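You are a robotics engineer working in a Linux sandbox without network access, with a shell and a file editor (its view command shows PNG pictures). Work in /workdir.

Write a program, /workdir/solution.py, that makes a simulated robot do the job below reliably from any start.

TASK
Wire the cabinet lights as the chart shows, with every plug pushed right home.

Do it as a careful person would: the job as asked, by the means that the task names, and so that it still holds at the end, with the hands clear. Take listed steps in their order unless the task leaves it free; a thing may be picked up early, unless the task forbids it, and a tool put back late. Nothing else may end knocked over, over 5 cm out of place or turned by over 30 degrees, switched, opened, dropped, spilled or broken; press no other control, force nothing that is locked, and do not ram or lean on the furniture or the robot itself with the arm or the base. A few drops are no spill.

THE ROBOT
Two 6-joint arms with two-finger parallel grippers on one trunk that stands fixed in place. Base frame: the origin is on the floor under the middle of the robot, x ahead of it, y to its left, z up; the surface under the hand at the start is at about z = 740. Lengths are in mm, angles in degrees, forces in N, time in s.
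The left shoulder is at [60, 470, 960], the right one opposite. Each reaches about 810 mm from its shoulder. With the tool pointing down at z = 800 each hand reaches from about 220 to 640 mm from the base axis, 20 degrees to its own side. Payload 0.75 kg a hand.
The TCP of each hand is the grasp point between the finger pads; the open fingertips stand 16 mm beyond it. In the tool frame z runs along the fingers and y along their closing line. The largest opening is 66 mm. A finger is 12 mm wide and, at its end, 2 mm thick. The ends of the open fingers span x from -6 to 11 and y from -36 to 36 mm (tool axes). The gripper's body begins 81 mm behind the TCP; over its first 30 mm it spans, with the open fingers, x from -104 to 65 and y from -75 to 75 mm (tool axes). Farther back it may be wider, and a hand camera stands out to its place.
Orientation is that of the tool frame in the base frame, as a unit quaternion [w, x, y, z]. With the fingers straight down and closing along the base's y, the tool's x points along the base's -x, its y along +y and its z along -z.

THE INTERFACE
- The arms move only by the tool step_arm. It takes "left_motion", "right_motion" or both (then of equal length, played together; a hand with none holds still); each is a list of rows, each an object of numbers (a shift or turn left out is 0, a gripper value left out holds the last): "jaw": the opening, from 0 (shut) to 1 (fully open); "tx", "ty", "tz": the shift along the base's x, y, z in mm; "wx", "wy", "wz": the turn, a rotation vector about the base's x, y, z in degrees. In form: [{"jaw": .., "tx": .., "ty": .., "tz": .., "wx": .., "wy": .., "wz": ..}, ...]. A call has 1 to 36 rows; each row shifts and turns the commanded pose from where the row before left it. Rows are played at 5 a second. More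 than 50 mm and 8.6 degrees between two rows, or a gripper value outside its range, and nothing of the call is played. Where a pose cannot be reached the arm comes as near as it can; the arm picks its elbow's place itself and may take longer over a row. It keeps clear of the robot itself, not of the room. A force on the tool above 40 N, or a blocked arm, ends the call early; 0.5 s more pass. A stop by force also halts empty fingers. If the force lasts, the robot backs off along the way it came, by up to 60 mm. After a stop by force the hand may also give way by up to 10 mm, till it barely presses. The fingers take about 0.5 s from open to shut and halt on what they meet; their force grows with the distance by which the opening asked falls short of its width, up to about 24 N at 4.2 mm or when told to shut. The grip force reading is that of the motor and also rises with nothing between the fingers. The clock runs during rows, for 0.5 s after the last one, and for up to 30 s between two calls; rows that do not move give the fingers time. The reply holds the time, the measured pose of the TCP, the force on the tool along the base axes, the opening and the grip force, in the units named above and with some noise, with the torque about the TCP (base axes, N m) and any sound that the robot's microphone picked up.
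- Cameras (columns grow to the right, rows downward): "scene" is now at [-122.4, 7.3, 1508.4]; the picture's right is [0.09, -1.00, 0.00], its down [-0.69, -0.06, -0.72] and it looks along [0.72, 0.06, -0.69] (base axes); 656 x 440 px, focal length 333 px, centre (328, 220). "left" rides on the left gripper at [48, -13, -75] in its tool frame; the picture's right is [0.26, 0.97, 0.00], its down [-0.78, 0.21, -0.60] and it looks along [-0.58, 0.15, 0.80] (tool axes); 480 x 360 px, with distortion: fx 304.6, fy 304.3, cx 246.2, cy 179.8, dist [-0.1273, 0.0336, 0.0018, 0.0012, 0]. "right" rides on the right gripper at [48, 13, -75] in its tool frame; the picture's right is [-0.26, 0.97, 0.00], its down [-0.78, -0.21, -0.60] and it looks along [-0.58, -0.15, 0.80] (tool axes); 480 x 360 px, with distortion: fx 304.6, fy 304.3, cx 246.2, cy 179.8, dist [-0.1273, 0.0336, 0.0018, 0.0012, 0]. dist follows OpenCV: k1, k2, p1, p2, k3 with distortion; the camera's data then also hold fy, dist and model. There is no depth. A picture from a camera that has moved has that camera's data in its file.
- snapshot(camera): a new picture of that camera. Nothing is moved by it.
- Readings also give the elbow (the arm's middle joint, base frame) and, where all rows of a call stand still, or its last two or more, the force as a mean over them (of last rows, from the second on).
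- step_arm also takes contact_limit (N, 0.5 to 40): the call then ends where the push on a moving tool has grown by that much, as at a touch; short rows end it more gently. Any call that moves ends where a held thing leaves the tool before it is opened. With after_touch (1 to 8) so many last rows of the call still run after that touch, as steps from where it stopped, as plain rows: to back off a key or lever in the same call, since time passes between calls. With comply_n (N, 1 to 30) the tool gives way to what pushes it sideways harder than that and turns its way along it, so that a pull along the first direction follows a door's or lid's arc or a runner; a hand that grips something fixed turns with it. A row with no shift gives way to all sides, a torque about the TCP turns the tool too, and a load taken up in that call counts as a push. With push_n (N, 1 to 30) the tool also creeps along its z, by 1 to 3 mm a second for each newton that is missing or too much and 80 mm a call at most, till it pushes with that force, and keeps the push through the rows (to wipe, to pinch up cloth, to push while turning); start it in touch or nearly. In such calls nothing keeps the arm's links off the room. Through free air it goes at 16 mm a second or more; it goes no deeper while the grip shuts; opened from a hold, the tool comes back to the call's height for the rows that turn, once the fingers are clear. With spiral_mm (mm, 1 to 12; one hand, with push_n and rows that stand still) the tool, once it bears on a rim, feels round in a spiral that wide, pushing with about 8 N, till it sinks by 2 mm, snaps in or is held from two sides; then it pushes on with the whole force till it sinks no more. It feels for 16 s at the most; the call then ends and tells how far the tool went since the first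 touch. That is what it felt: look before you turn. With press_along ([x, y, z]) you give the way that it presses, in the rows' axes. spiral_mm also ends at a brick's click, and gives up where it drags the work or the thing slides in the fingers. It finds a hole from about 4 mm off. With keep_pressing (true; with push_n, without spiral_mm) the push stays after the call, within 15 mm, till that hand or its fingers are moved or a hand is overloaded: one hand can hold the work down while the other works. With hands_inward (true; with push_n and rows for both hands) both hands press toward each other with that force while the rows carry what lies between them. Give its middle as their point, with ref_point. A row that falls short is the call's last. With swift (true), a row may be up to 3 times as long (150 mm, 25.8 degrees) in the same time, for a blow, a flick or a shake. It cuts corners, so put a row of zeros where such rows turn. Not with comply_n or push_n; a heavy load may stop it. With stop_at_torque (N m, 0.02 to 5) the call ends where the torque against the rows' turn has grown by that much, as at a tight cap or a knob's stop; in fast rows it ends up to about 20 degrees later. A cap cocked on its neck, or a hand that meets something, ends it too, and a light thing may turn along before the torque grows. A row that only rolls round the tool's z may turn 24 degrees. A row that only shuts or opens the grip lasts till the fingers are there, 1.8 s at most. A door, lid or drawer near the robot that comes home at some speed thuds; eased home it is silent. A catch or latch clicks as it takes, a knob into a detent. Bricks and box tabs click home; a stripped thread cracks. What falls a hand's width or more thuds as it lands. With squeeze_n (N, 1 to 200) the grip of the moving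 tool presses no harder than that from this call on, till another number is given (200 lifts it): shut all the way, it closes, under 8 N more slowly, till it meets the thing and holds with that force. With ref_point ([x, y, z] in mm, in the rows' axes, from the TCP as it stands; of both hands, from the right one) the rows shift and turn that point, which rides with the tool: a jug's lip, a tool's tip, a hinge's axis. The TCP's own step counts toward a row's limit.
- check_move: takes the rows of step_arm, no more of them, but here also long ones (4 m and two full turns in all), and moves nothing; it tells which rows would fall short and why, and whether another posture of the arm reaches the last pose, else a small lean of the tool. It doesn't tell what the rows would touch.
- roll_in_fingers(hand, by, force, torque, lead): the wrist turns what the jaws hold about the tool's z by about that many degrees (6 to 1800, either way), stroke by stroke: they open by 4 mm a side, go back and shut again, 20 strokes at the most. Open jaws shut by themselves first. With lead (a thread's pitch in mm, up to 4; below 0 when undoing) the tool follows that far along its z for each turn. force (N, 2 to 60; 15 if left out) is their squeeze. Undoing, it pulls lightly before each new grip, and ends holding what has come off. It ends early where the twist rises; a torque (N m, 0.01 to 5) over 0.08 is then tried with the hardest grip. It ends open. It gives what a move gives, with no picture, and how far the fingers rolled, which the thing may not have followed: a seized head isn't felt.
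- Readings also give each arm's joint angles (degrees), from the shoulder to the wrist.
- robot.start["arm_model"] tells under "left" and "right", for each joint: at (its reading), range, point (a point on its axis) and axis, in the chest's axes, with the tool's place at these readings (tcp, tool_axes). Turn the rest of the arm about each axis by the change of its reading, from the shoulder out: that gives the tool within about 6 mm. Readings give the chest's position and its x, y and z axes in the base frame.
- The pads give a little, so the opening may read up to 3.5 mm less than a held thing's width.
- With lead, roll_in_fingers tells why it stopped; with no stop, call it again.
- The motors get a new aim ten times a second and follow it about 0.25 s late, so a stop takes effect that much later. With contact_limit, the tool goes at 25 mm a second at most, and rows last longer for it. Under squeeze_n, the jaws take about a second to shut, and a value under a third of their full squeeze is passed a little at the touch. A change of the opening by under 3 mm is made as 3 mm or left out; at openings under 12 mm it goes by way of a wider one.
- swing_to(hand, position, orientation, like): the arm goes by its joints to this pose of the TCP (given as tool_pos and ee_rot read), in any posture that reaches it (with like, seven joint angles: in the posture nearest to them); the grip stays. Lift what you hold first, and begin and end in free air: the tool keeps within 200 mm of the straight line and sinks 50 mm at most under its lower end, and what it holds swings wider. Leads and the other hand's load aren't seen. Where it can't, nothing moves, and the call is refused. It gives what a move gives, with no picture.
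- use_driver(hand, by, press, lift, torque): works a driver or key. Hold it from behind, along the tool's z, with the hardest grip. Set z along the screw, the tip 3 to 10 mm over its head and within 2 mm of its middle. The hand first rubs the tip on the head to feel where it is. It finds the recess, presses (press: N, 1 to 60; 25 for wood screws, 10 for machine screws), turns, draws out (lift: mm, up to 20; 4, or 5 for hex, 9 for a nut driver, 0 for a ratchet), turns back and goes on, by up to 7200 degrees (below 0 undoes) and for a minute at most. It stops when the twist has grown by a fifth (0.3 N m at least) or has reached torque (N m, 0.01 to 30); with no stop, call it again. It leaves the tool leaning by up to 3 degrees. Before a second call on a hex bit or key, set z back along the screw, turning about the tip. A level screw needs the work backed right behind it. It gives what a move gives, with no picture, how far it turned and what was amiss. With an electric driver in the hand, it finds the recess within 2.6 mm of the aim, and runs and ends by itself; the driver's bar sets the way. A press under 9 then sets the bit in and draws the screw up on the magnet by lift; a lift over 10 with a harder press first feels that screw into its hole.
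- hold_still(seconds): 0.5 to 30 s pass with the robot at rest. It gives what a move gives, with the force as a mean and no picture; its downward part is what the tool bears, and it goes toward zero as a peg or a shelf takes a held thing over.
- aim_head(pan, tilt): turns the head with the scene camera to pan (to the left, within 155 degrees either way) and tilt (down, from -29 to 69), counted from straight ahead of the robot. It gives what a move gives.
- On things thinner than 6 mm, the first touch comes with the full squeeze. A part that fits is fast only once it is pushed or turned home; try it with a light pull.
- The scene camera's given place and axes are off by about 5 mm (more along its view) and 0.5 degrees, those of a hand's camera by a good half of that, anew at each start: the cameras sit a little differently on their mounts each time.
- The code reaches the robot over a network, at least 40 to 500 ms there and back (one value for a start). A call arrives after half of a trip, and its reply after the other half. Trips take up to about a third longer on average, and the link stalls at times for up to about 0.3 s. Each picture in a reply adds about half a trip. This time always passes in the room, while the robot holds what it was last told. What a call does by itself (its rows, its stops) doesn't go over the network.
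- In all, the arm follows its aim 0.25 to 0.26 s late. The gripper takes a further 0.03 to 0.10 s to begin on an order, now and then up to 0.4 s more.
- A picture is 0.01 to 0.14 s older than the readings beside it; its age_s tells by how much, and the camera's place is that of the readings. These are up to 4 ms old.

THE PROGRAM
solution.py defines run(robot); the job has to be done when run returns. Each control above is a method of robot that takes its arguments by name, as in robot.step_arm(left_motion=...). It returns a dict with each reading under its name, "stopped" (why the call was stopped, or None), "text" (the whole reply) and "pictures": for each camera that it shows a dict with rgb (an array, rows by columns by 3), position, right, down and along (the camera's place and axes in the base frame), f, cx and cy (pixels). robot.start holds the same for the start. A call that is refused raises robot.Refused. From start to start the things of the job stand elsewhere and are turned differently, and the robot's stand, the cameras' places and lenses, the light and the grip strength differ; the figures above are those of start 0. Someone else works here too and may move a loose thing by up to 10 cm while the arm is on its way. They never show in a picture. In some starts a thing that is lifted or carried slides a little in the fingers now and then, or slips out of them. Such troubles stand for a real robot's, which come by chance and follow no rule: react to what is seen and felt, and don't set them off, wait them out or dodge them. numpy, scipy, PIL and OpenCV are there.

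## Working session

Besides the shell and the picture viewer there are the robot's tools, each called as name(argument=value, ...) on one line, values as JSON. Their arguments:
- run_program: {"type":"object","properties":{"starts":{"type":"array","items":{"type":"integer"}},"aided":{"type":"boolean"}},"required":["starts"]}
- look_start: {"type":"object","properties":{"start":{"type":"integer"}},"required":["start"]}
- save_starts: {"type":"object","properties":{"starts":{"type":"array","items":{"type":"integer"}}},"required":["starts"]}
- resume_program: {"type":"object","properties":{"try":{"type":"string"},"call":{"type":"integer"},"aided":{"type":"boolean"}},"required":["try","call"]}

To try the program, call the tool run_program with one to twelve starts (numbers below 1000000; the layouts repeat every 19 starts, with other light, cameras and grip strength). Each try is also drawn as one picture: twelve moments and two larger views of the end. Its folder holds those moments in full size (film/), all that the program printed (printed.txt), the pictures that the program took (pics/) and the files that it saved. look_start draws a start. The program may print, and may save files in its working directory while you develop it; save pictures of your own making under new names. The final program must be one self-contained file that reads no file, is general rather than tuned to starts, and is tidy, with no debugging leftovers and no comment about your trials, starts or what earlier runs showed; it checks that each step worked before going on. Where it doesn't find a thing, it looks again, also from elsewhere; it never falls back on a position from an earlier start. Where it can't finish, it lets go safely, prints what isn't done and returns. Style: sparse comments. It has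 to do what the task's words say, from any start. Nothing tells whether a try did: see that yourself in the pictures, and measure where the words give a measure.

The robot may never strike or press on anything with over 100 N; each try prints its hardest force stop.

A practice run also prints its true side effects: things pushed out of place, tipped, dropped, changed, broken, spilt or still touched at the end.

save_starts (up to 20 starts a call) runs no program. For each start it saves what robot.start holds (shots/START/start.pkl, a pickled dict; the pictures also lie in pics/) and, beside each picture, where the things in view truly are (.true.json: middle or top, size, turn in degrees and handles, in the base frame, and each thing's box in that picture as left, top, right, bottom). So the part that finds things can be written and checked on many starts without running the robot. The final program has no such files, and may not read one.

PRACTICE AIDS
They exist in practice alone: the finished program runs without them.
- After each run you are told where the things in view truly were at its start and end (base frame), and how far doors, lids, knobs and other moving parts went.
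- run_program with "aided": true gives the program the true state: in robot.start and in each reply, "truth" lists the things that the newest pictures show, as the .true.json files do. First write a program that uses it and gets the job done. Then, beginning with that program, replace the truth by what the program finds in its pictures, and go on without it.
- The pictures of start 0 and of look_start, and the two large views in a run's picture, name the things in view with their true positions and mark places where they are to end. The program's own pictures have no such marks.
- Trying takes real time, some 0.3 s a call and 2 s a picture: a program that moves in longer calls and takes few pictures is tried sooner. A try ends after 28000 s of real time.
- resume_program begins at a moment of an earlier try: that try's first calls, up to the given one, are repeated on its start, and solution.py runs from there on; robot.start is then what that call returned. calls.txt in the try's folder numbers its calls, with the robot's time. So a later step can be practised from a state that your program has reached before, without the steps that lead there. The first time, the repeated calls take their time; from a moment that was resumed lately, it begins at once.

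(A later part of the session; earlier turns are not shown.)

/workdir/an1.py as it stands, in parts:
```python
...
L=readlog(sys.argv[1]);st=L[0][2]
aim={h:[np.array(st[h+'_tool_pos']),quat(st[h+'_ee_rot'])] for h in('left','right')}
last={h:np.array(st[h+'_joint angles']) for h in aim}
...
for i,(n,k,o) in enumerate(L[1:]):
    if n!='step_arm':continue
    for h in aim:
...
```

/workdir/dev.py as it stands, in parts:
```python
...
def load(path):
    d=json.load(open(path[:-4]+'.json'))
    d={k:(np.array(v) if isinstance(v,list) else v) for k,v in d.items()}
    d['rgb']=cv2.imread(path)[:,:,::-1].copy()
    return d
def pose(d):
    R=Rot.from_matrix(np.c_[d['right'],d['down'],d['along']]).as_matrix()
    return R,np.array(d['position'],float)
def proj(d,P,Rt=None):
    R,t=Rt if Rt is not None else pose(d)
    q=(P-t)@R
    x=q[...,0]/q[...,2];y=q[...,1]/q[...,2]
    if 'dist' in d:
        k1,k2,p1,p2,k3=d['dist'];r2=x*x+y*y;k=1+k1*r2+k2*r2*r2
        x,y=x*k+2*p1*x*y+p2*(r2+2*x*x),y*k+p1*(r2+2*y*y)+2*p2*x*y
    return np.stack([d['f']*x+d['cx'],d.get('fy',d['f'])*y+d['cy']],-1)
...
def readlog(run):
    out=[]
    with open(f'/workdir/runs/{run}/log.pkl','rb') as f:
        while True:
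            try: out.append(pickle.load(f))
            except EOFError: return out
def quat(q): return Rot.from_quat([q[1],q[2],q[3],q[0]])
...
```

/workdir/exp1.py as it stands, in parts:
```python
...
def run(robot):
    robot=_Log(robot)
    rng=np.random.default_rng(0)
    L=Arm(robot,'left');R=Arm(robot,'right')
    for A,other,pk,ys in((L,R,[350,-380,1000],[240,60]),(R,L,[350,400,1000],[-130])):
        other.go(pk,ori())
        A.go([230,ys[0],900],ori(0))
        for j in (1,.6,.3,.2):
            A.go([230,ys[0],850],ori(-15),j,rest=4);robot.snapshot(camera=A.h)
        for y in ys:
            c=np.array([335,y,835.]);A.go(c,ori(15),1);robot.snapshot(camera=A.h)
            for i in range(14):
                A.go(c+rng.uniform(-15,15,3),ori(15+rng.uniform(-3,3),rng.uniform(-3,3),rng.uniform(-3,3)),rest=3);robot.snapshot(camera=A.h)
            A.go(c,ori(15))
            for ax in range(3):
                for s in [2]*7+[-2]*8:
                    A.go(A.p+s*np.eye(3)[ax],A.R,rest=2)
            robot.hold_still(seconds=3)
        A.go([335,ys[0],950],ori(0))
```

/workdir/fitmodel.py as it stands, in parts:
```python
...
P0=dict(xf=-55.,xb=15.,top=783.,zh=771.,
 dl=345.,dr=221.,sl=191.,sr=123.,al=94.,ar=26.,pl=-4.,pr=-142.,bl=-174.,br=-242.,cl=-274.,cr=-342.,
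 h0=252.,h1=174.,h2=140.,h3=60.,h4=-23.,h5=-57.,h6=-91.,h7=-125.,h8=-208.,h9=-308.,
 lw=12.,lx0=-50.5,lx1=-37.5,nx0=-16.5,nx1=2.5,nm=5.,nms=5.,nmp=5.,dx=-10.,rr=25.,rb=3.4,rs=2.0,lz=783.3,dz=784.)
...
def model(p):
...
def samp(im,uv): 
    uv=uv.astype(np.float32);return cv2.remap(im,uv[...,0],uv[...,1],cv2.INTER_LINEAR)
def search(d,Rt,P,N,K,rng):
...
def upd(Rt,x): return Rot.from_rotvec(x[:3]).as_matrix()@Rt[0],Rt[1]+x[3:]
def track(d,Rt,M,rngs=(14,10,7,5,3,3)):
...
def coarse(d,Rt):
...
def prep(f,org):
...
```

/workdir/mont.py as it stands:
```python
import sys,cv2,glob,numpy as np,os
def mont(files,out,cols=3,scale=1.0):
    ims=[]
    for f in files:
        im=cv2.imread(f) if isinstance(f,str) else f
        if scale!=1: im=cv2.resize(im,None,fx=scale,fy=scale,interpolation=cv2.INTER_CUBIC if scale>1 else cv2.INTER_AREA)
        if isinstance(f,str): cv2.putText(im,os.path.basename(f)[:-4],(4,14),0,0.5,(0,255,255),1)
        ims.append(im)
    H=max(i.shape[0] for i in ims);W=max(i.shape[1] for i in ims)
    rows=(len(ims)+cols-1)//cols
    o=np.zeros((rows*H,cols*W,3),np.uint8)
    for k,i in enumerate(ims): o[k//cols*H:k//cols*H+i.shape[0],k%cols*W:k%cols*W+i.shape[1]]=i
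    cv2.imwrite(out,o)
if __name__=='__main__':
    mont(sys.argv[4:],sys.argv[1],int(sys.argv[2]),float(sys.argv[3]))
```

```bash
cd /workdir; cat > fit2.py <<'EOF'
import fitmodel as F
from fitmodel import *
from scipy.optimize._numdiff import approx_derivative
P0.update(dl=345,dr=215,sl=190,sr=120,al=95,ar=25,pl=-5,pr=-145,bl=-175,br=-245,cl=-275,cr=-345,h0=250,h1=172,h2=138,h3=60,h4=-24,h5=-58,h6=-92,h7=-126,h8=-210,h9=-310,
  xb=17,top=782.5,zh=770,lw=12.15,lx0=-51.5,lx1=-38,nx0=-18,nx1=.5,nm=7,nms=7,nmp=7,dx=-10.7,rr=24.9,lz=783.2,dz=784.2)
D=[prep('runs/002_start0/pics/%s.png'%f,(393,65)) for f in '004_left 006_left 008_left 013_left 015_left 018_left 025_left 037_right 040_right 042_right 044_right 047_right 049_right 054_right'.split()]
for run,org in(('003_start0',(393,65)),('003_start9',(443,15))):
    for h in('left','right'):
        fs=sorted(glob.glob(f'runs/{run}/pics/*_{h}.png'))[5:]
        D+=[prep(f,org) for f in fs]
p=dict(P0);M=model(p)
for d in D:
    d['Rt']=coarse(d,d['Rt0'])
    d['Rt'],n,e=track(d,d['Rt'],M,(8,6,5,4,3,3,2,2));d['e']=e
    if e>.2: print('bad',d['name'],n,e)
D=[d for d in D if d['e']<.25]
free=[k for k in names if k not in('zh','xf','h1','h7')]
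for it in range(3):
    M=model(p);S=[search(d,d['Rt'],*M,2) for d in D]
    def f(x):
        pp=dict(p);pp.update(zip(free,x[:len(free)]));P=model(pp)[0];o=[]
        for k,(d,(ok,m,n)) in enumerate(zip(D,S)):
            Rt=upd(d['Rt'],x[len(free)+6*k:][:6])
            o.append(((proj(d,P[ok],Rt)-m[ok])*n[ok]).sum(1))
        return np.concatenate(o)
    x0=np.r_[[p[k] for k in free],np.zeros(6*len(D))]
    Sp=sparse.lil_matrix((len(f(x0)),len(x0)));Sp[:,:len(free)]=1;a=0
    for k,(ok,m,n) in enumerate(S): Sp[a:a+ok.sum(),len(free)+6*k:len(free)+6*k+6]=1;a+=ok.sum()
    x=x0;Sp=Sp.tocsr()
    for _ in range(3):
        r=f(x);J=approx_derivative(f,x,'2-point',abs_step=1e-5,sparsity=Sp);w=1/(1+(r/.4)**2)
        x=x-np.linalg.solve((J.T@J.multiply(w[:,None])).toarray()+1e-2*np.eye(len(x)),J.T@(w*r))
    p.update(zip(free,x[:len(free)]))
    for k,d in enumerate(D): d['Rt']=upd(d['Rt'],x[len(free)+6*k:][:6])
print(it,np.median(abs(r)),{k:round(float(v),2) for k,v in p.items()},flush=True)
K=np.concatenate([M[2][s[0]] for s in S])
for k in range(5): print(k,np.median(r[K==k]),np.median(abs(r[K==k])))
for d in D:
    R,t=d['Rt'];R0,t0=d['Rt0'];s=1 if 'left' in d['name'] else -1
    Rc=np.array([[.26*s,.97,0],[-.78,.21*s,-.6],[-.58,.15*s,.8]]);v=Rc@np.array([-48,13*s,75])
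    print(d['name'][5:],'tcp',(t+R@v-t0-R0@v).round(2),Rot.from_matrix(R@R0.T).as_rotvec(degrees=True).round(2),round(d['e'],2))
EOF
time python3 fit2.py 2>&1 | grep -v Warn; python3 mont.py v/a.png 4 1 $(ls runs/003_start0/pics/*_left.png | sed -n 2,5p) $(ls runs/003_start0/pics/*_right.png | sed -n 2,5p) $(ls runs/003_start9/pics/*_left.png | sed -n 2,5p)  $(ls runs/003_start9/pics/*_right.png | sed -n 2,5p)
```

```text
  uv=uv.astype(np.float32);return cv2.remap(im,uv[...,0],uv[...,1],cv2.INTER_LINEAR)
bad runs/002_start0/pics/044_right.png 113 0.24971496765387197
bad runs/002_start0/pics/047_right.png 150 0.32101069072277133
bad runs/002_start0/pics/049_right.png 187 0.25523466366091235
bad runs/003_start0/pics/111_left.png 165 0.20890850456764096
bad runs/003_start0/pics/124_left.png 180 0.21823074205053872
bad runs/003_start0/pics/126_left.png 160 0.24110241314164055
bad runs/003_start0/pics/129_left.png 172 0.20514497215960475
bad runs/003_start0/pics/131_left.png 131 0.22626388459682312
bad runs/003_start0/pics/133_left.png 151 0.21407588085630921
bad runs/003_start0/pics/135_left.png 207 0.21633084782198075
bad runs/003_start0/pics/206_right.png 206 0.22967881760343276
bad runs/003_start0/pics/208_right.png 183 0.2430976162922767
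bad runs/003_start0/pics/211_right.png 170 0.20790036053625682
bad runs/003_start0/pics/213_right.png 173 0.27432707483396607
bad runs/003_start0/pics/215_right.png 196 0.29869440515617096
bad runs/003_start0/pics/217_right.png 182 0.21827962813901133
bad runs/003_start0/pics/219_right.png 169 0.259461214683943
bad runs/003_start0/pics/221_right.png 196 0.20707084750462534
bad runs/003_start0/pics/223_right.png 177 0.29094002007724107
bad runs/003_start0/pics/226_right.png 202 0.2519274544239176
bad runs/003_start0/pics/228_right.png 174 0.28591602730519755
bad runs/003_start0/pics/230_right.png 199 0.24486495764856409
bad runs/003_start0/pics/232_right.png 194 0.2724055050600877
bad runs/003_start0/pics/234_right.png 211 0.21808640526869308
bad runs/003_start0/pics/236_right.png 164 0.27102344067984885
bad runs/003_start9/pics/113_left.png 34 0.32921079823103283
bad runs/003_start9/pics/115_left.png 36 0.34049251580397677
bad runs/003_start9/pics/117_left.png 140 0.2151906464360926
bad runs/003_start9/pics/129_left.png 57 0.7093477968400046
bad runs/003_start9/pics/133_left.png 43 0.3589410413161113
bad runs/003_start9/pics/135_left.png 143 0.22823569107366073
bad runs/003_start9/pics/140_left.png 60 0.30453835315312416
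bad runs/003_start9/pics/209_right.png 159 0.22530736265389684
bad runs/003_start9/pics/211_right.png 168 0.20392744224427276
bad runs/003_start9/pics/215_right.png 151 0.21191218494604722
bad runs/003_start9/pics/217_right.png 156 0.2201714231000741
bad runs/003_start9/pics/219_right.png 141 0.2624081189293065
bad runs/003_start9/pics/226_right.png 142 0.24946301447424254
bad runs/003_start9/pics/228_right.png 167 0.20729092481891762
bad runs/003_start9/pics/230_right.png 134 0.21959535092730922
bad runs/003_start9/pics/234_right.png 154 0.2459934300764084
bad runs/003_start9/pics/236_right.png 157 0.23124975576300977
bad runs/003_start9/pics/239_right.png 135 0.25868580093900173
2 0.1442060658017556 {'xf': -55.0, 'xb': 16.68, 'top': 782.58, 'zh': 770.0, 'dl': 345.32, 'dr': 215.01, 'sl': 190.2, 'sr': 119.7, 'al': 94.86, 'ar': 25.09, 'pl': -4.53, 'pr': -145.54, 'bl': -174.78, 'br': -245.28, 'cl': -275.52, 'cr': -345.53, 'h0': 250.13, 'h1': 172.0, 'h2': 137.94, 'h3': 60.06, 'h4': -23.93, 'h5': -57.95, 'h6': -91.98, 'h7': -126.0, 'h8': -210.25, 'h9': -310.56, 'lw': 12.15, 'lx0': -51.15, 'lx1': -37.83, 'nx0': -17.91, 'nx1': 0.46, 'nm': 6.72, 'nms': 7.09, 'nmp': 7.31, 'dx': -10.42, 'rr': 24.81, 'rb': 3.48, 'rs': 1.99, 'lz': 783.1, 'dz': 783.73}
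0 0.0034711951906654386 0.13396935042172117
1 -0.026604030376825277 0.12046719174758189
2 0.010100134259521273 0.22725449518920357
3 -0.02609021517254076 0.17475411100783822
4 -0.11152068112026227 0.22620616496496798
002_start0/pics/004_left.png tcp [ 1.17 -1.54  1.73] [1.92 1.76 1.98] 0.11
002_start0/pics/006_left.png tcp [ 1.73 -1.44  0.88] [2.12 1.06 2.16] 0.13
002_start0/pics/008_left.png tcp [ 1.97 -1.51  0.75] [2.26 0.65 2.37] 0.13
002_start0/pics/013_left.png tcp [ 3.38 -2.93  0.61] [ 1.07 -0.47  2.29] 0.16
002_start0/pics/015_left.png tcp [ 3.24 -2.71  0.59] [ 0.99 -0.6   2.32] 0.19
002_start0/pics/018_left.png tcp [ 2.76 -2.29  0.6 ] [ 0.81 -0.74  2.44] 0.13
002_start0/pics/025_left.png tcp [ 1.07 -1.68  1.1 ] [2.17 1.03 2.09] 0.13
002_start0/pics/037_right.png tcp [ 3.08 -8.3  -1.86] [-1.99 -0.77  2.53] 0.13
002_start0/pics/040_right.png tcp [ 2.46 -9.02 -1.32] [-2.   -0.65  3.09] 0.16
002_start0/pics/042_right.png tcp [  2.92 -10.12  -0.42] [-1.87 -0.11  3.48] 0.12
002_start0/pics/044_right.png tcp [ 0.73 -6.41  1.55] [-2.05 -0.37  3.73] 0.25
002_start0/pics/054_right.png tcp [ 2.33 -8.85 -1.11] [-1.98 -0.76  3.1 ] 0.15
003_start0/pics/014_left.png tcp [ 1.39 -2.23  0.02] [1.38 0.45 2.14] 0.12
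003_start0/pics/017_left.png tcp [ 1.06 -2.37  0.31] [1.49 0.28 2.13] 0.17
003_start0/pics/019_left.png tcp [ 1.38 -2.58 -0.57] [1.18 0.62 2.04] 0.18
003_start0/pics/021_left.png tcp [ 1.26 -2.27  0.01] [1.52 0.45 2.2 ] 0.13
003_start0/pics/024_left.png tcp [ 0.95 -2.38  0.16] [1.39 0.57 2.11] 0.16
003_start0/pics/026_left.png tcp [ 2.18 -2.43  0.14] [1.31 0.2  2.24] 0.18
003_start0/pics/028_left.png tcp [ 1.35 -2.55 -0.28] [1.28 0.43 2.09] 0.15
003_start0/pics/031_left.png tcp [ 1.16 -2.44 -0.12] [1.39 0.76 2.07] 0.14
003_start0/pics/033_left.png tcp [ 1.68 -2.53  0.05] [1.28 0.26 2.16] 0.14
003_start0/pics/035_left.png tcp [ 0.85 -2.26  0.09] [1.34 0.77 2.  ] 0.16
003_start0/pics/038_left.png tcp [ 1.26 -2.61 -0.65] [1.35 0.51 2.18] 0.15
003_start0/pics/040_left.png tcp [ 1.81 -2.43  0.05] [1.26 0.18 2.1 ] 0.16
003_start0/pics/042_left.png tcp [ 1.31 -2.2   0.34] [1.43 0.31 2.05] 0.16
003_start0/pics/044_left.png tcp [ 1.63 -2.42  0.51] [1.38 0.27 2.05] 0.19
003_start0/pics/047_left.png tcp [ 1.48 -2.51 -0.15] [1.43 0.33 2.28] 0.16
003_start0/pics/106_left.png tcp [ 1.91 -2.06 -0.12] [ 1.34 -0.33  2.47] 0.18
003_start0/pics/108_left.png tcp [ 2.07 -2.01  0.28] [ 1.15 -0.55  2.45] 0.2
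003_start0/pics/111_left.png tcp [ 1.95 -2.33  0.42] [ 1.19 -0.54  2.46] 0.21
003_start0/pics/113_left.png tcp [ 2.18 -2.05  0.08] [ 1.17 -0.32  2.4 ] 0.18
003_start0/pics/115_left.png tcp [ 1.74 -2.12  0.3 ] [ 1.27 -0.46  2.46] 0.14
003_start0/pics/117_left.png tcp [ 1.59 -1.96 -0.2 ] [ 1.45 -0.17  2.31] 0.18
003_start0/pics/120_left.png tcp [ 1.2  -1.93 -0.41] [1.5  0.07 2.42] 0.18
003_start0/pics/122_left.png tcp [ 1.81 -1.95 -0.08] [ 1.33 -0.18  2.46] 0.17
003_start0/pics/124_left.png tcp [ 1.38 -1.62 -0.09] [ 1.27 -0.29  2.38] 0.22
003_start0/pics/126_left.png tcp [ 1.69 -2.02  0.14] [ 1.33 -0.45  2.44] 0.24
003_start0/pics/129_left.png tcp [ 1.28 -2.15 -0.15] [ 1.22 -0.33  2.4 ] 0.21
003_start0/pics/131_left.png tcp [ 2.   -2.14  0.37] [ 1.16 -0.59  2.33] 0.23
003_start0/pics/133_left.png tcp [ 1.92 -2.19  0.18] [ 1.22 -0.54  2.43] 0.21
003_start0/pics/135_left.png tcp [ 1.49 -1.72 -0.21] [ 1.43 -0.06  2.48] 0.22
003_start0/pics/138_left.png tcp [ 1.78 -1.83  0.19] [ 1.41 -0.39  2.43] 0.2
003_start0/pics/206_right.png tcp [ 1.13 -7.24 -0.02] [-2.13 -0.91  3.43] 0.23
003_start0/pics/208_right.png tcp [ 1.52 -6.86  0.57] [-2.23 -0.9   3.41] 0.24
003_start0/pics/211_right.png tcp [ 0.83 -6.85 -0.23] [-2.12 -0.98  3.45] 0.21
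003_start0/pics/217_right.png tcp [ 1.22 -7.36  0.15] [-2.13 -0.82  3.47] 0.22
003_start0/pics/221_right.png tcp [ 1.31 -7.71 -0.11] [-2.07 -0.68  3.45] 0.21
003_start0/pics/230_right.png tcp [ 1.37 -7.2  -0.16] [-2.15 -0.88  3.46] 0.24
003_start0/pics/234_right.png tcp [ 1.66 -7.07  0.1 ] [-2.09 -0.82  3.41] 0.22
003_start9/pics/014_left.png tcp [  1.54 -13.95   3.55] [ 2.12 -3.58 -5.81] 0.19
003_start9/pics/017_left.png tcp [  2.19 -13.43   3.43] [ 2.07 -3.45 -5.9 ] 0.2
003_start9/pics/019_left.png tcp [  0.55 -14.76   3.75] [ 2.04 -3.3  -6.03] 0.16
003_start9/pics/021_left.png tcp [  2.11 -12.94   3.57] [ 2.33 -3.63 -5.54] 0.14
003_start9/pics/024_left.png tcp [  1.72 -13.86   3.28] [ 2.08 -3.41 -5.87] 0.15
003_start9/pics/026_left.png tcp [  1.79 -15.08   4.47] [ 2.19 -3.64 -5.66] 0.15
003_start9/pics/028_left.png tcp [  0.31 -15.     3.47] [ 2.   -3.46 -5.99] 0.18
003_start9/pics/031_left.png tcp [  2.24 -11.75   3.04] [ 1.94 -3.66 -6.24] 0.14
003_start9/pics/033_left.png tcp [  0.98 -15.68   4.03] [ 2.06 -3.52 -5.8 ] 0.14
003_start9/pics/035_left.png tcp [  1.79 -12.17   2.79] [ 1.97 -3.54 -6.05] 0.15
003_start9/pics/038_left.png tcp [ -0.18 -14.93   3.65] [ 1.93 -3.51 -5.91] 0.16
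003_start9/pics/040_left.png tcp [  0.89 -14.72   3.82] [ 1.75 -3.4  -6.09] 0.17
003_start9/pics/042_left.png tcp [  3.03 -12.99   3.46] [ 1.99 -3.39 -6.07] 0.16
003_start9/pics/045_left.png tcp [  2.7  -13.36   4.14] [ 1.87 -3.35 -6.29] 0.17
003_start9/pics/047_left.png tcp [  2.15 -13.93   3.9 ] [ 2.31 -3.66 -5.67] 0.15
003_start9/pics/108_left.png tcp [ -0.57 -15.     4.12] [ 1.68 -4.92 -4.75] 0.18
003_start9/pics/110_left.png tcp [ -0.55 -15.85   4.59] [ 1.5  -4.86 -5.  ] 0.17
003_start9/pics/117_left.png tcp [ -0.1  -15.03   4.55] [ 1.66 -4.78 -4.91] 0.22
003_start9/pics/119_left.png tcp [ -0.49 -13.51   2.79] [ 1.62 -4.74 -4.91] 0.18
003_start9/pics/122_left.png tcp [ -0.37 -13.35   2.95] [ 1.88 -4.95 -4.5 ] 0.19
003_start9/pics/124_left.png tcp [ -0.55 -14.63   4.02] [ 1.6  -4.84 -4.73] 0.19
003_start9/pics/126_left.png tcp [ -0.55 -14.31   3.79] [ 1.72 -4.95 -4.71] 0.18
003_start9/pics/131_left.png tcp [ -0.87 -14.72   3.89] [ 1.7  -4.75 -4.89] 0.18
003_start9/pics/135_left.png tcp [ -1.09 -15.62   4.19] [ 1.39 -4.76 -5.03] 0.23
003_start9/pics/138_left.png tcp [ -0.05 -13.54   3.4 ] [ 1.87 -5.03 -4.32] 0.15
003_start9/pics/209_right.png tcp [-0.55 -2.88 -1.25] [1.3  1.18 0.35] 0.23
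003_start9/pics/211_right.png tcp [-0.81 -3.23 -1.9 ] [1.22 1.19 0.41] 0.2
003_start9/pics/213_right.png tcp [-0.7  -3.14 -1.01] [1.24 1.09 0.3 ] 0.18
003_start9/pics/215_right.png tcp [-1.07 -3.12 -1.65] [1.3  1.14 0.38] 0.21
003_start9/pics/217_right.png tcp [-0.6  -2.72 -1.31] [1.19 1.21 0.3 ] 0.22
003_start9/pics/221_right.png tcp [-0.78 -2.82 -1.06] [1.5  1.25 0.49] 0.18
003_start9/pics/224_right.png tcp [-0.59 -2.27 -0.73] [1.41 1.13 0.32] 0.2
003_start9/pics/226_right.png tcp [-1.   -3.33 -1.24] [1.2  1.24 0.29] 0.25
003_start9/pics/228_right.png tcp [-1.   -2.94 -1.13] [1.3  1.37 0.48] 0.21
003_start9/pics/230_right.png tcp [-1.34 -2.85 -1.36] [1.28 1.35 0.39] 0.22
003_start9/pics/232_right.png tcp [-0.45 -2.71 -1.01] [1.31 1.02 0.3 ] 0.17
003_start9/pics/234_right.png tcp [-0.34 -3.14 -0.65] [1.12 1.1  0.18] 0.25
003_start9/pics/236_right.png tcp [-0.52 -2.58 -0.95] [1.24 1.28 0.41] 0.23
real	0m23.059s
user	0m22.011s
sys	0m1.132s
```

View /workdir/v/a.png

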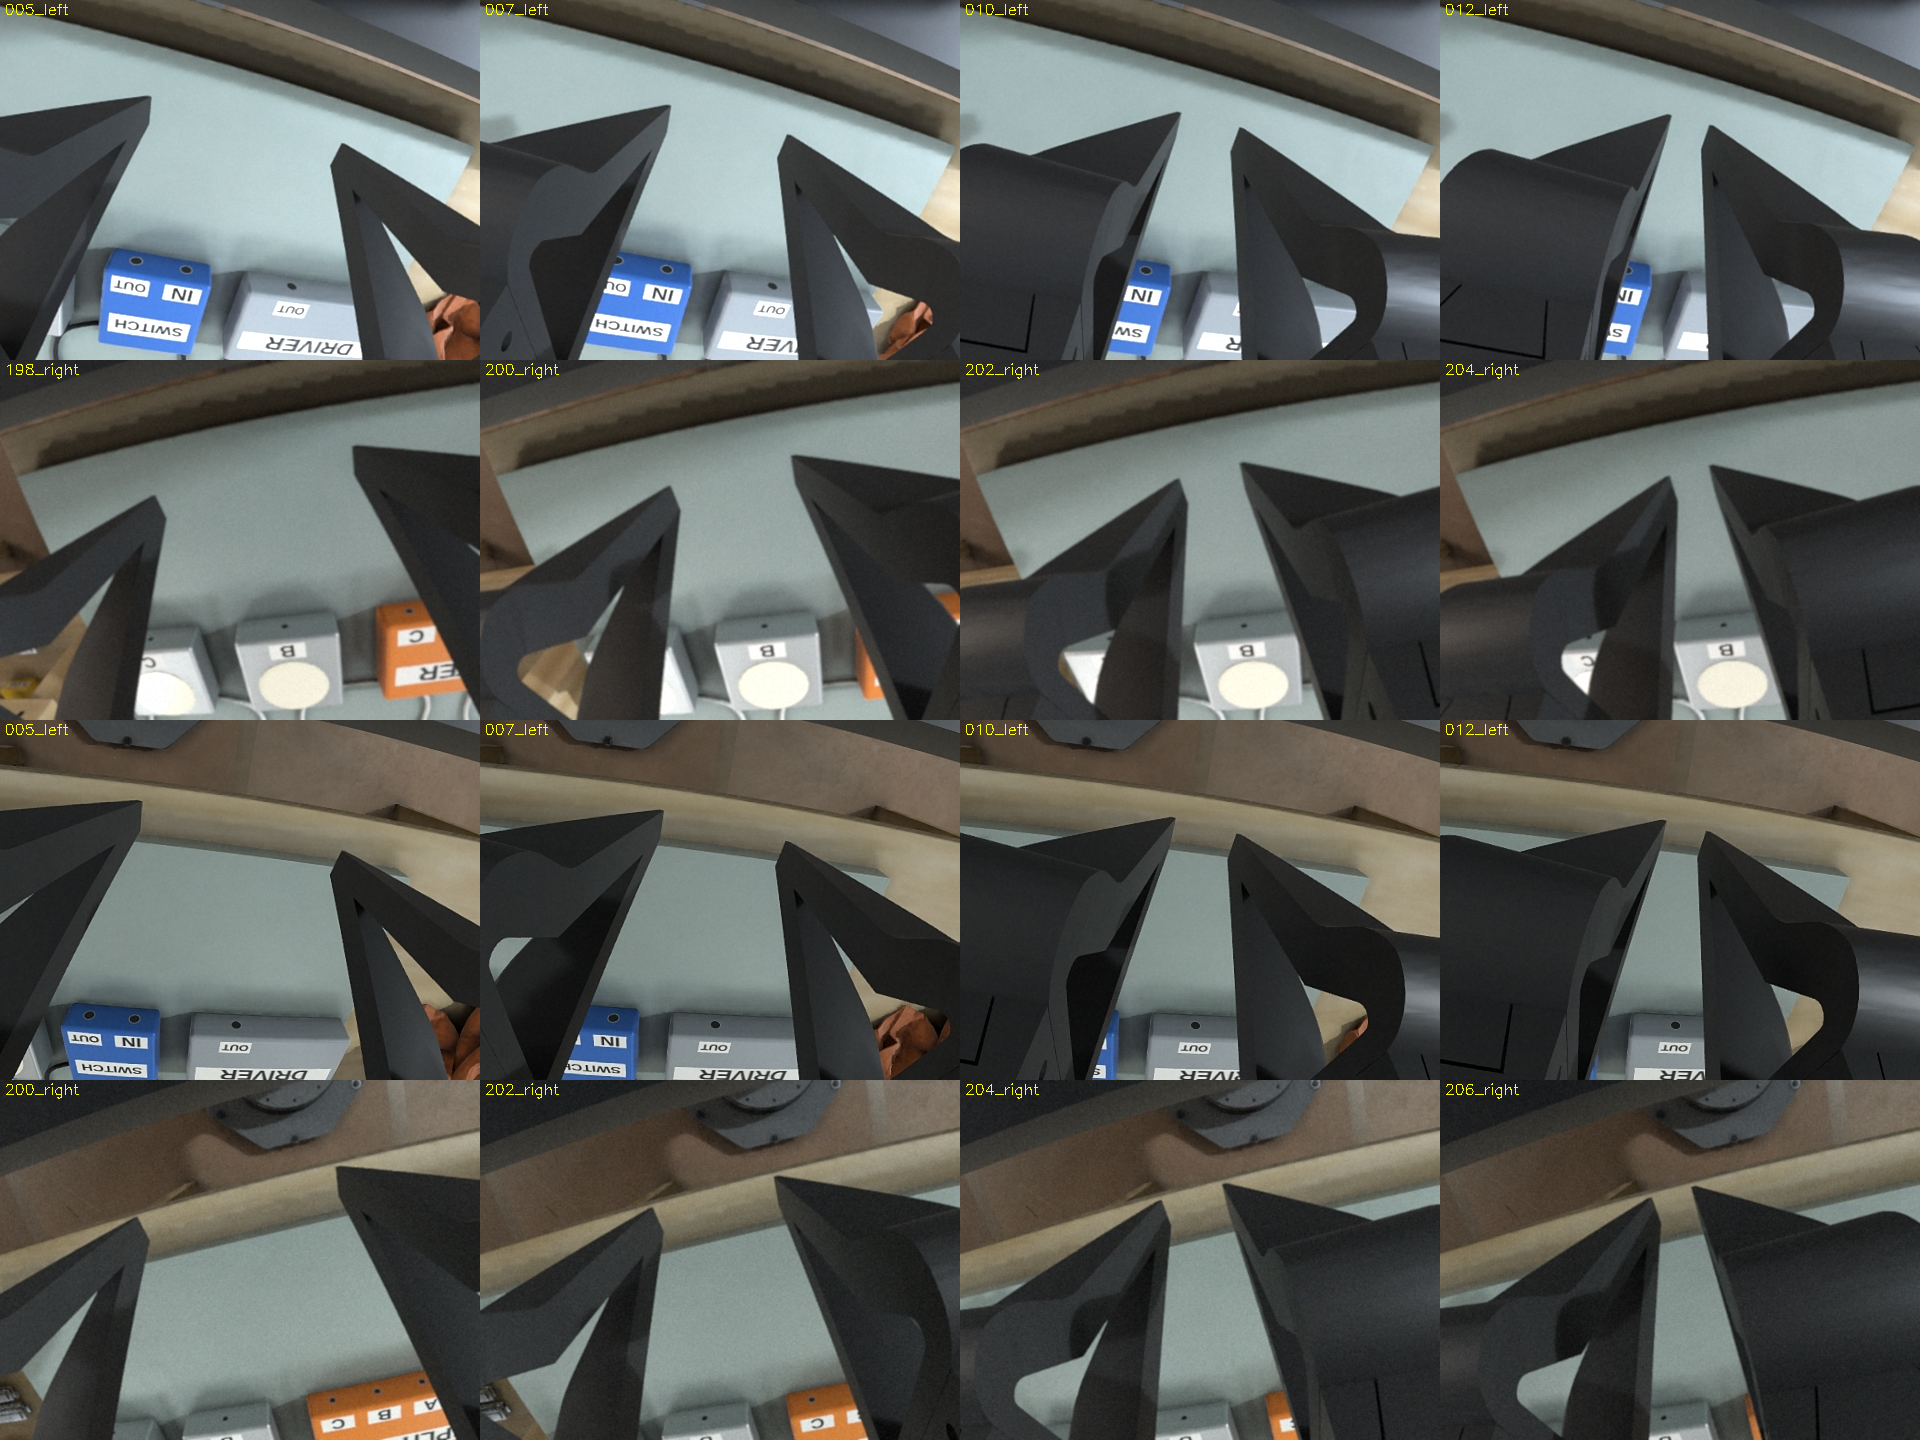

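```bash
cd /workdir; cat > fitfinger.py <<'EOF'
from dev import *
from fitmodel import samp
from scipy.optimize import least_squares
from mont import mont
np.set_printoptions(precision=4,suppress=True,linewidth=200)
D=[];groups={}
def add(p,o,h,g):
    Rt=quat(o[h+'_ee_rot']).as_matrix();t=np.array(o[h+'_tool_pos']);R,c=pose(p)
    d=dict(p);d['Rt']=(Rt.T@R,Rt.T@(c-t));d['o']=o[h+'_opening'];d['h']=h;d['g']=groups.setdefault((g,h),len(groups));d['f32']=cv2.GaussianBlur(p['rgb'].astype(np.float32).mean(2),(0,0),.7);D.append(d)
for i in range(19):
    s=pickle.load(open(f'shots/{i}/start.pkl','rb'))
    for h in('left','right'): add(s['pictures'][h],s,h,i)
for g in(0,9):
    L=readlog(f'003_start{g}');cnt={'left':0,'right':0}
    for n,k,o in L:
        if n=='step_arm': last=o
        if n=='snapshot' and cnt[k['camera']]<4: h=k['camera'];cnt[h]+=1;add(o['pictures'][h],last,h,g);print(last[h+'_opening'],end=' ')
M={}
for h in('left','right'):
    R=Rot.from_matrix([d['Rt'][0] for d in D if d['h']==h]).mean();t=np.mean([d['Rt'][1] for d in D if d['h']==h],0);M[h]=(R.as_matrix(),t);print(h,M[h])
def pts(p,o):
    xa,xb,ya,d1x,d1y,d3x,d3y,y0,zt=p;P=[];T=[];I=[];K=[]
    for s in(1,-1):
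        A=np.array([xa,s*(o/2+y0+ya),zt]);B=np.array([xb,s*(o/2+y0),zt]);Ai=np.array([xa,s*(o/2+y0),zt]);C=np.array([0,s*(o/2+4),0])
        u=np.array([d1x,s*d1y,-1])
        for t in np.linspace(3,30,10): P.append(A+t*u);T.append(u);I.append(C);K.append(0)
        u=np.array([d3x,s*d3y,-1])
        if s!=0:
          for t in np.linspace(3,35,10): P.append(B+t*u);T.append(u);I.append(C);K.append(1)
        for t in np.linspace(.2,.8,5): P.append(Ai+t*(B-Ai));T.append(B-Ai);I.append(C);K.append(2)
    return np.array(P),np.array(T),np.array(I),np.array(K)
def cam(d,x): R,t=M[d['h']];return Rot.from_rotvec(x[3:]).as_matrix()@R,t+x[:3]
p=np.array([6,-5,1.5,.35,.45,-.2,0,0,16.]);X=np.zeros((len(groups),6))
def search(d,rng):
    P,T,I,K=pts(p,d['o']);Rt=cam(d,X[d['g']]);uv=proj(d,P,Rt);tt=proj(d,P+.01*T,Rt)-uv;tt/=np.linalg.norm(tt,axis=1)[:,None];n=np.c_[-tt[:,1],tt[:,0]]
    n*=np.sign((n*(proj(d,I,Rt)-uv)).sum(1))[:,None]
    s=np.arange(-rng-1,rng+1.01,.5);pr=np.log(20+samp(d['f32'],uv[:,None]+s[None,:,None]*n[:,None]));g=pr[:,:-2]-pr[:,2:];s=s[1:-1]
    j=np.clip(g.argmax(1),1,len(s)-2);i=np.arange(len(P));a,b,c=g[i,j-1],g[i,j],g[i,j+1];off=s[j]+.5*np.clip(.5*(a-c)/np.minimum(a-2*b+c,-1e-6),-1,1)
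    ok=(b>.08)&(uv>5).all(1)&(uv<[475,355]).all(1)
    if d['o']<50: ok&=~((K>0)&(np.sign(P[:,1])==np.sign(Rt[1][1])))
    return ok,uv+off[:,None]*n,n
for rng in(25,20,15,10,6,4,3):
    S=[search(d,rng) for d in D]
    def f(x):
        Y=x[9:].reshape(-1,6);c={}
        return np.concatenate([((proj(d,c.setdefault(d['o'],pts(x[:9],d['o']) if d['o'] not in c else 0)[0][ok],cam(d,Y[d['g']]))-m[ok])*n[ok]).sum(1) for d,(ok,m,n) in zip(D,S)]+[(Y/[3,3,3,.005,.005,.005]).ravel()*.3])
    x=np.r_[p,X.ravel()]
    for it in range(3):
        r=f(x);J=np.zeros((len(r),len(x)))
        for k in range(9): e=x.copy();e[k]+=1e-5;J[:,k]=(f(e)-r)/1e-5
        gi=np.r_[np.concatenate([np.full(s[0].sum(),d['g']) for d,s in zip(D,S)]),np.repeat(np.arange(len(X)),6)]
        for k in range(6): e=x.copy();e[9+k::6]+=1e-5;J[np.arange(len(r)),9+6*gi+k]=(f(e)-r)/1e-5
        w=1/(1+(r/(rng/5))**2);w[-X.size:]=1;x=x-np.linalg.solve(J.T@(J*w[:,None])+1e-3*np.eye(len(x)),J.T@(w*r))
    p=x[:9];X=x[9:].reshape(-1,6)
print(p,np.median(abs(r)));print(X.std(0),abs(X).max(0));print(X[[0,1,18,19]])
pickle.dump((p,X,M,groups),open('finger.pkl','wb'))
ims=[]
for d in D[38:46]+D[50:54]:
    im=d['rgb'][:,:,::-1].copy()
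    for u in proj(d,pts(p,d['o'])[0],cam(d,X[d['g']])): cv2.circle(im,tuple((u*16).astype(int)),20,(0,0,255),-1,cv2.LINE_AA,4)
    for s in(1,-1):
      for H in ([[6,0,16],[6,2,16],[-6,0,16],[-6,2,16],[17,25,-30],[17,0,-30],[-18,0,-62],[-18,25,-62]],[[x,y,z] for x,z in((21,-28),(14,-20),(24,-45),(-18,-62),(-10,-25)) for y in(14,70)]):
        H=np.array(H,float);H[:,1]=s*(H[:,1]+d['o']/2);R,t=cam(d,X[d['g']]);q=(H-t)@R;u=q[:,:2]/np.maximum(q[:,2:],1)*296+[246,180]
        cv2.polylines(im,[cv2.convexHull(u.astype(np.int32))],True,(0,255,0))
    ims.append(im)
mont(ims,'v/a.png',4)
EOF
python3 fitfinger.py
```

```text
66.0 40.0 20.1 13.0 66.0 40.0 20.1 13.0 66.1 40.0 19.9 12.9 66.1 40.0 19.9 12.9 left (array([[ 0.2563, -0.7759, -0.5764],
       [ 0.9666,  0.2057,  0.1529],
       [-0.    , -0.5964,  0.8027]]), array([ 48.1296, -12.6587, -74.1878]))
right (array([[-0.2559, -0.7759, -0.5766],
       [ 0.9667, -0.2052, -0.153 ],
       [ 0.0004, -0.5966,  0.8026]]), array([ 48.1176,  12.8158, -74.6957]))
[ 7.8828 -1.8189  2.0346  0.2016  0.4355 -0.358   0.0997  0.0331 16.1803] 0.11909740429226519
[2.5999 1.875  3.2114 0.0028 0.0026 0.0028] [6.2255 4.6486 6.3936 0.005  0.006  0.0058]
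[[ 2.1179  0.1073 -1.7564  0.0012 -0.0016 -0.0013]
 [-1.4976 -2.7152  0.5794  0.0031  0.0008  0.0056]
 [-2.9333  2.4231 -0.3253 -0.0044 -0.0034 -0.001 ]
 [-2.8114  2.0586  1.7374 -0.0016 -0.0012  0.0015]]
```

View /workdir/v/a.png

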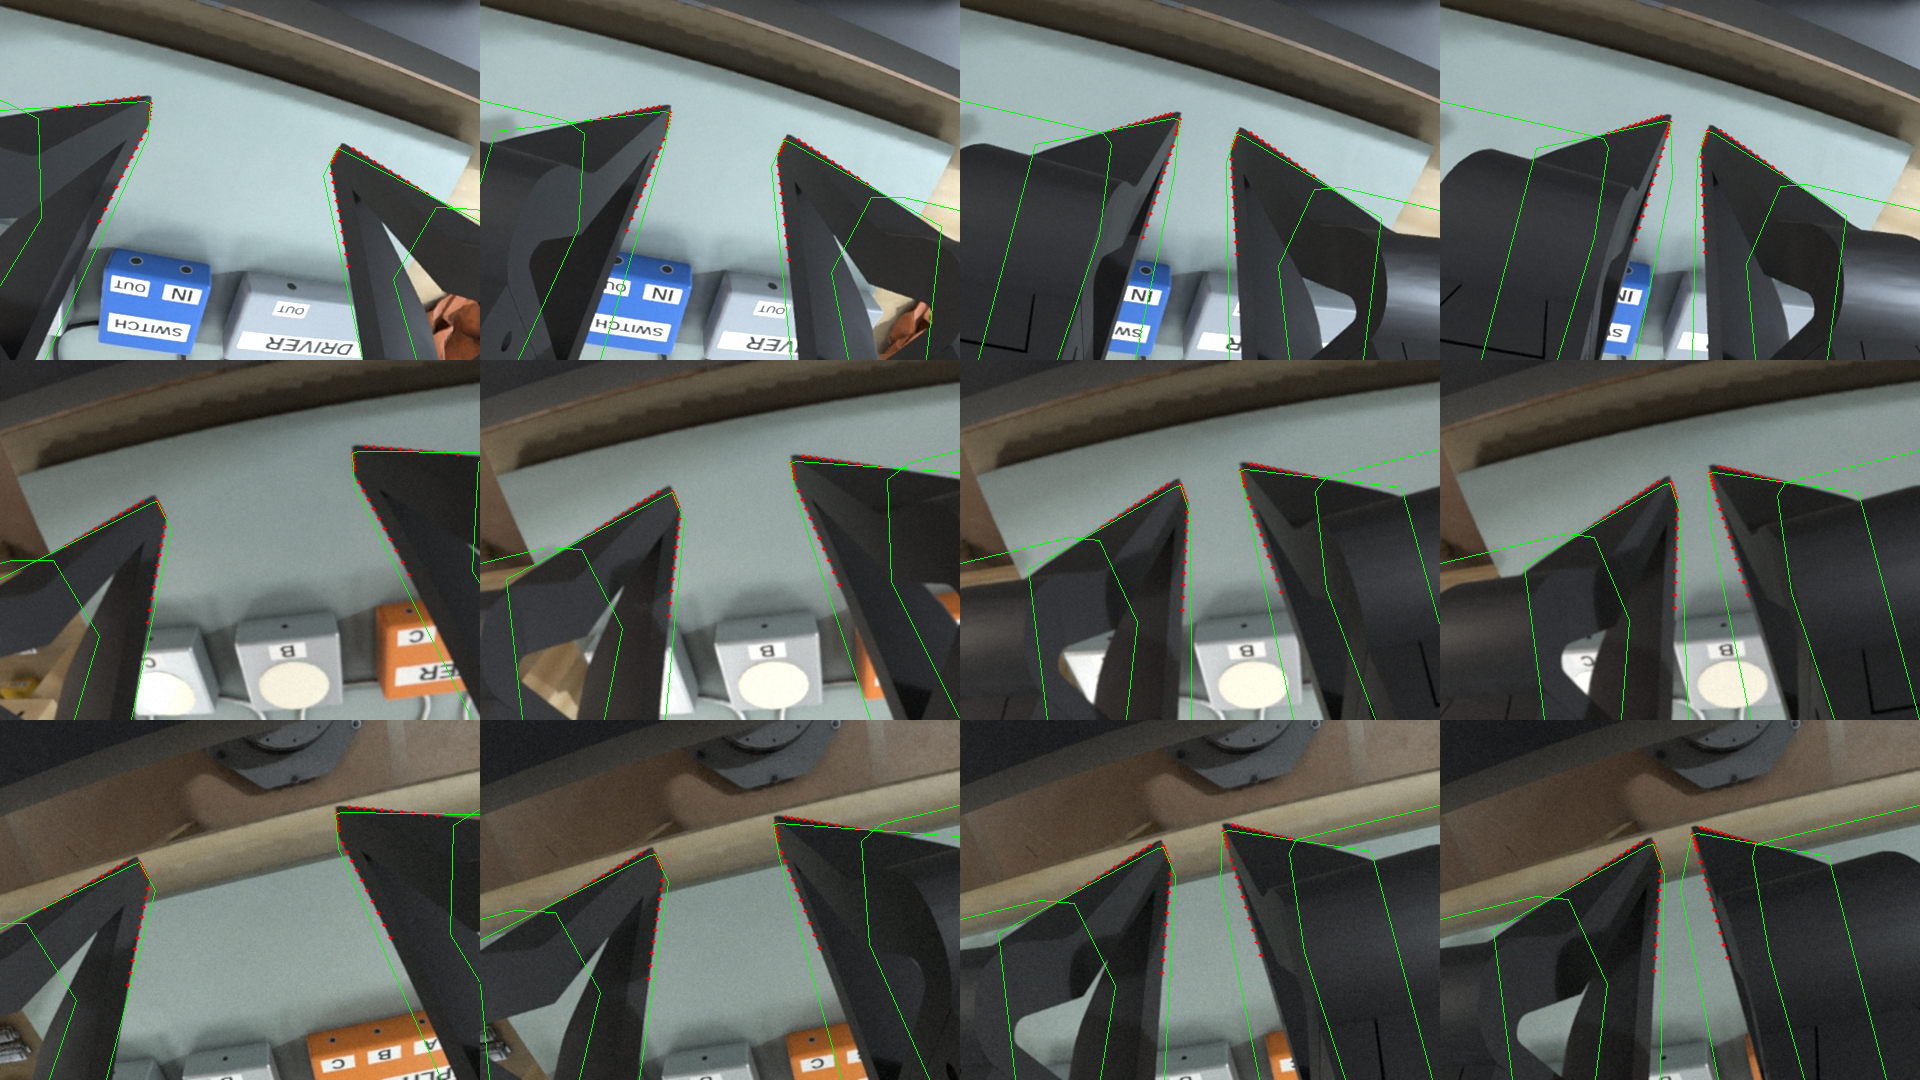

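```bash
cd /workdir; python3 -c "
import cv2
from mont import mont
P='runs/002_start0/pics/'
c=[cv2.imread(P+f+'.png')[y:y+160,x:x+110] for f,x,y in (('030_left',190,25),('028_left',175,30),('032_left',160,5),('059_right',195,0))]
mont(c,'v/a.png',4,4)
"
```

```text
(no output)
```

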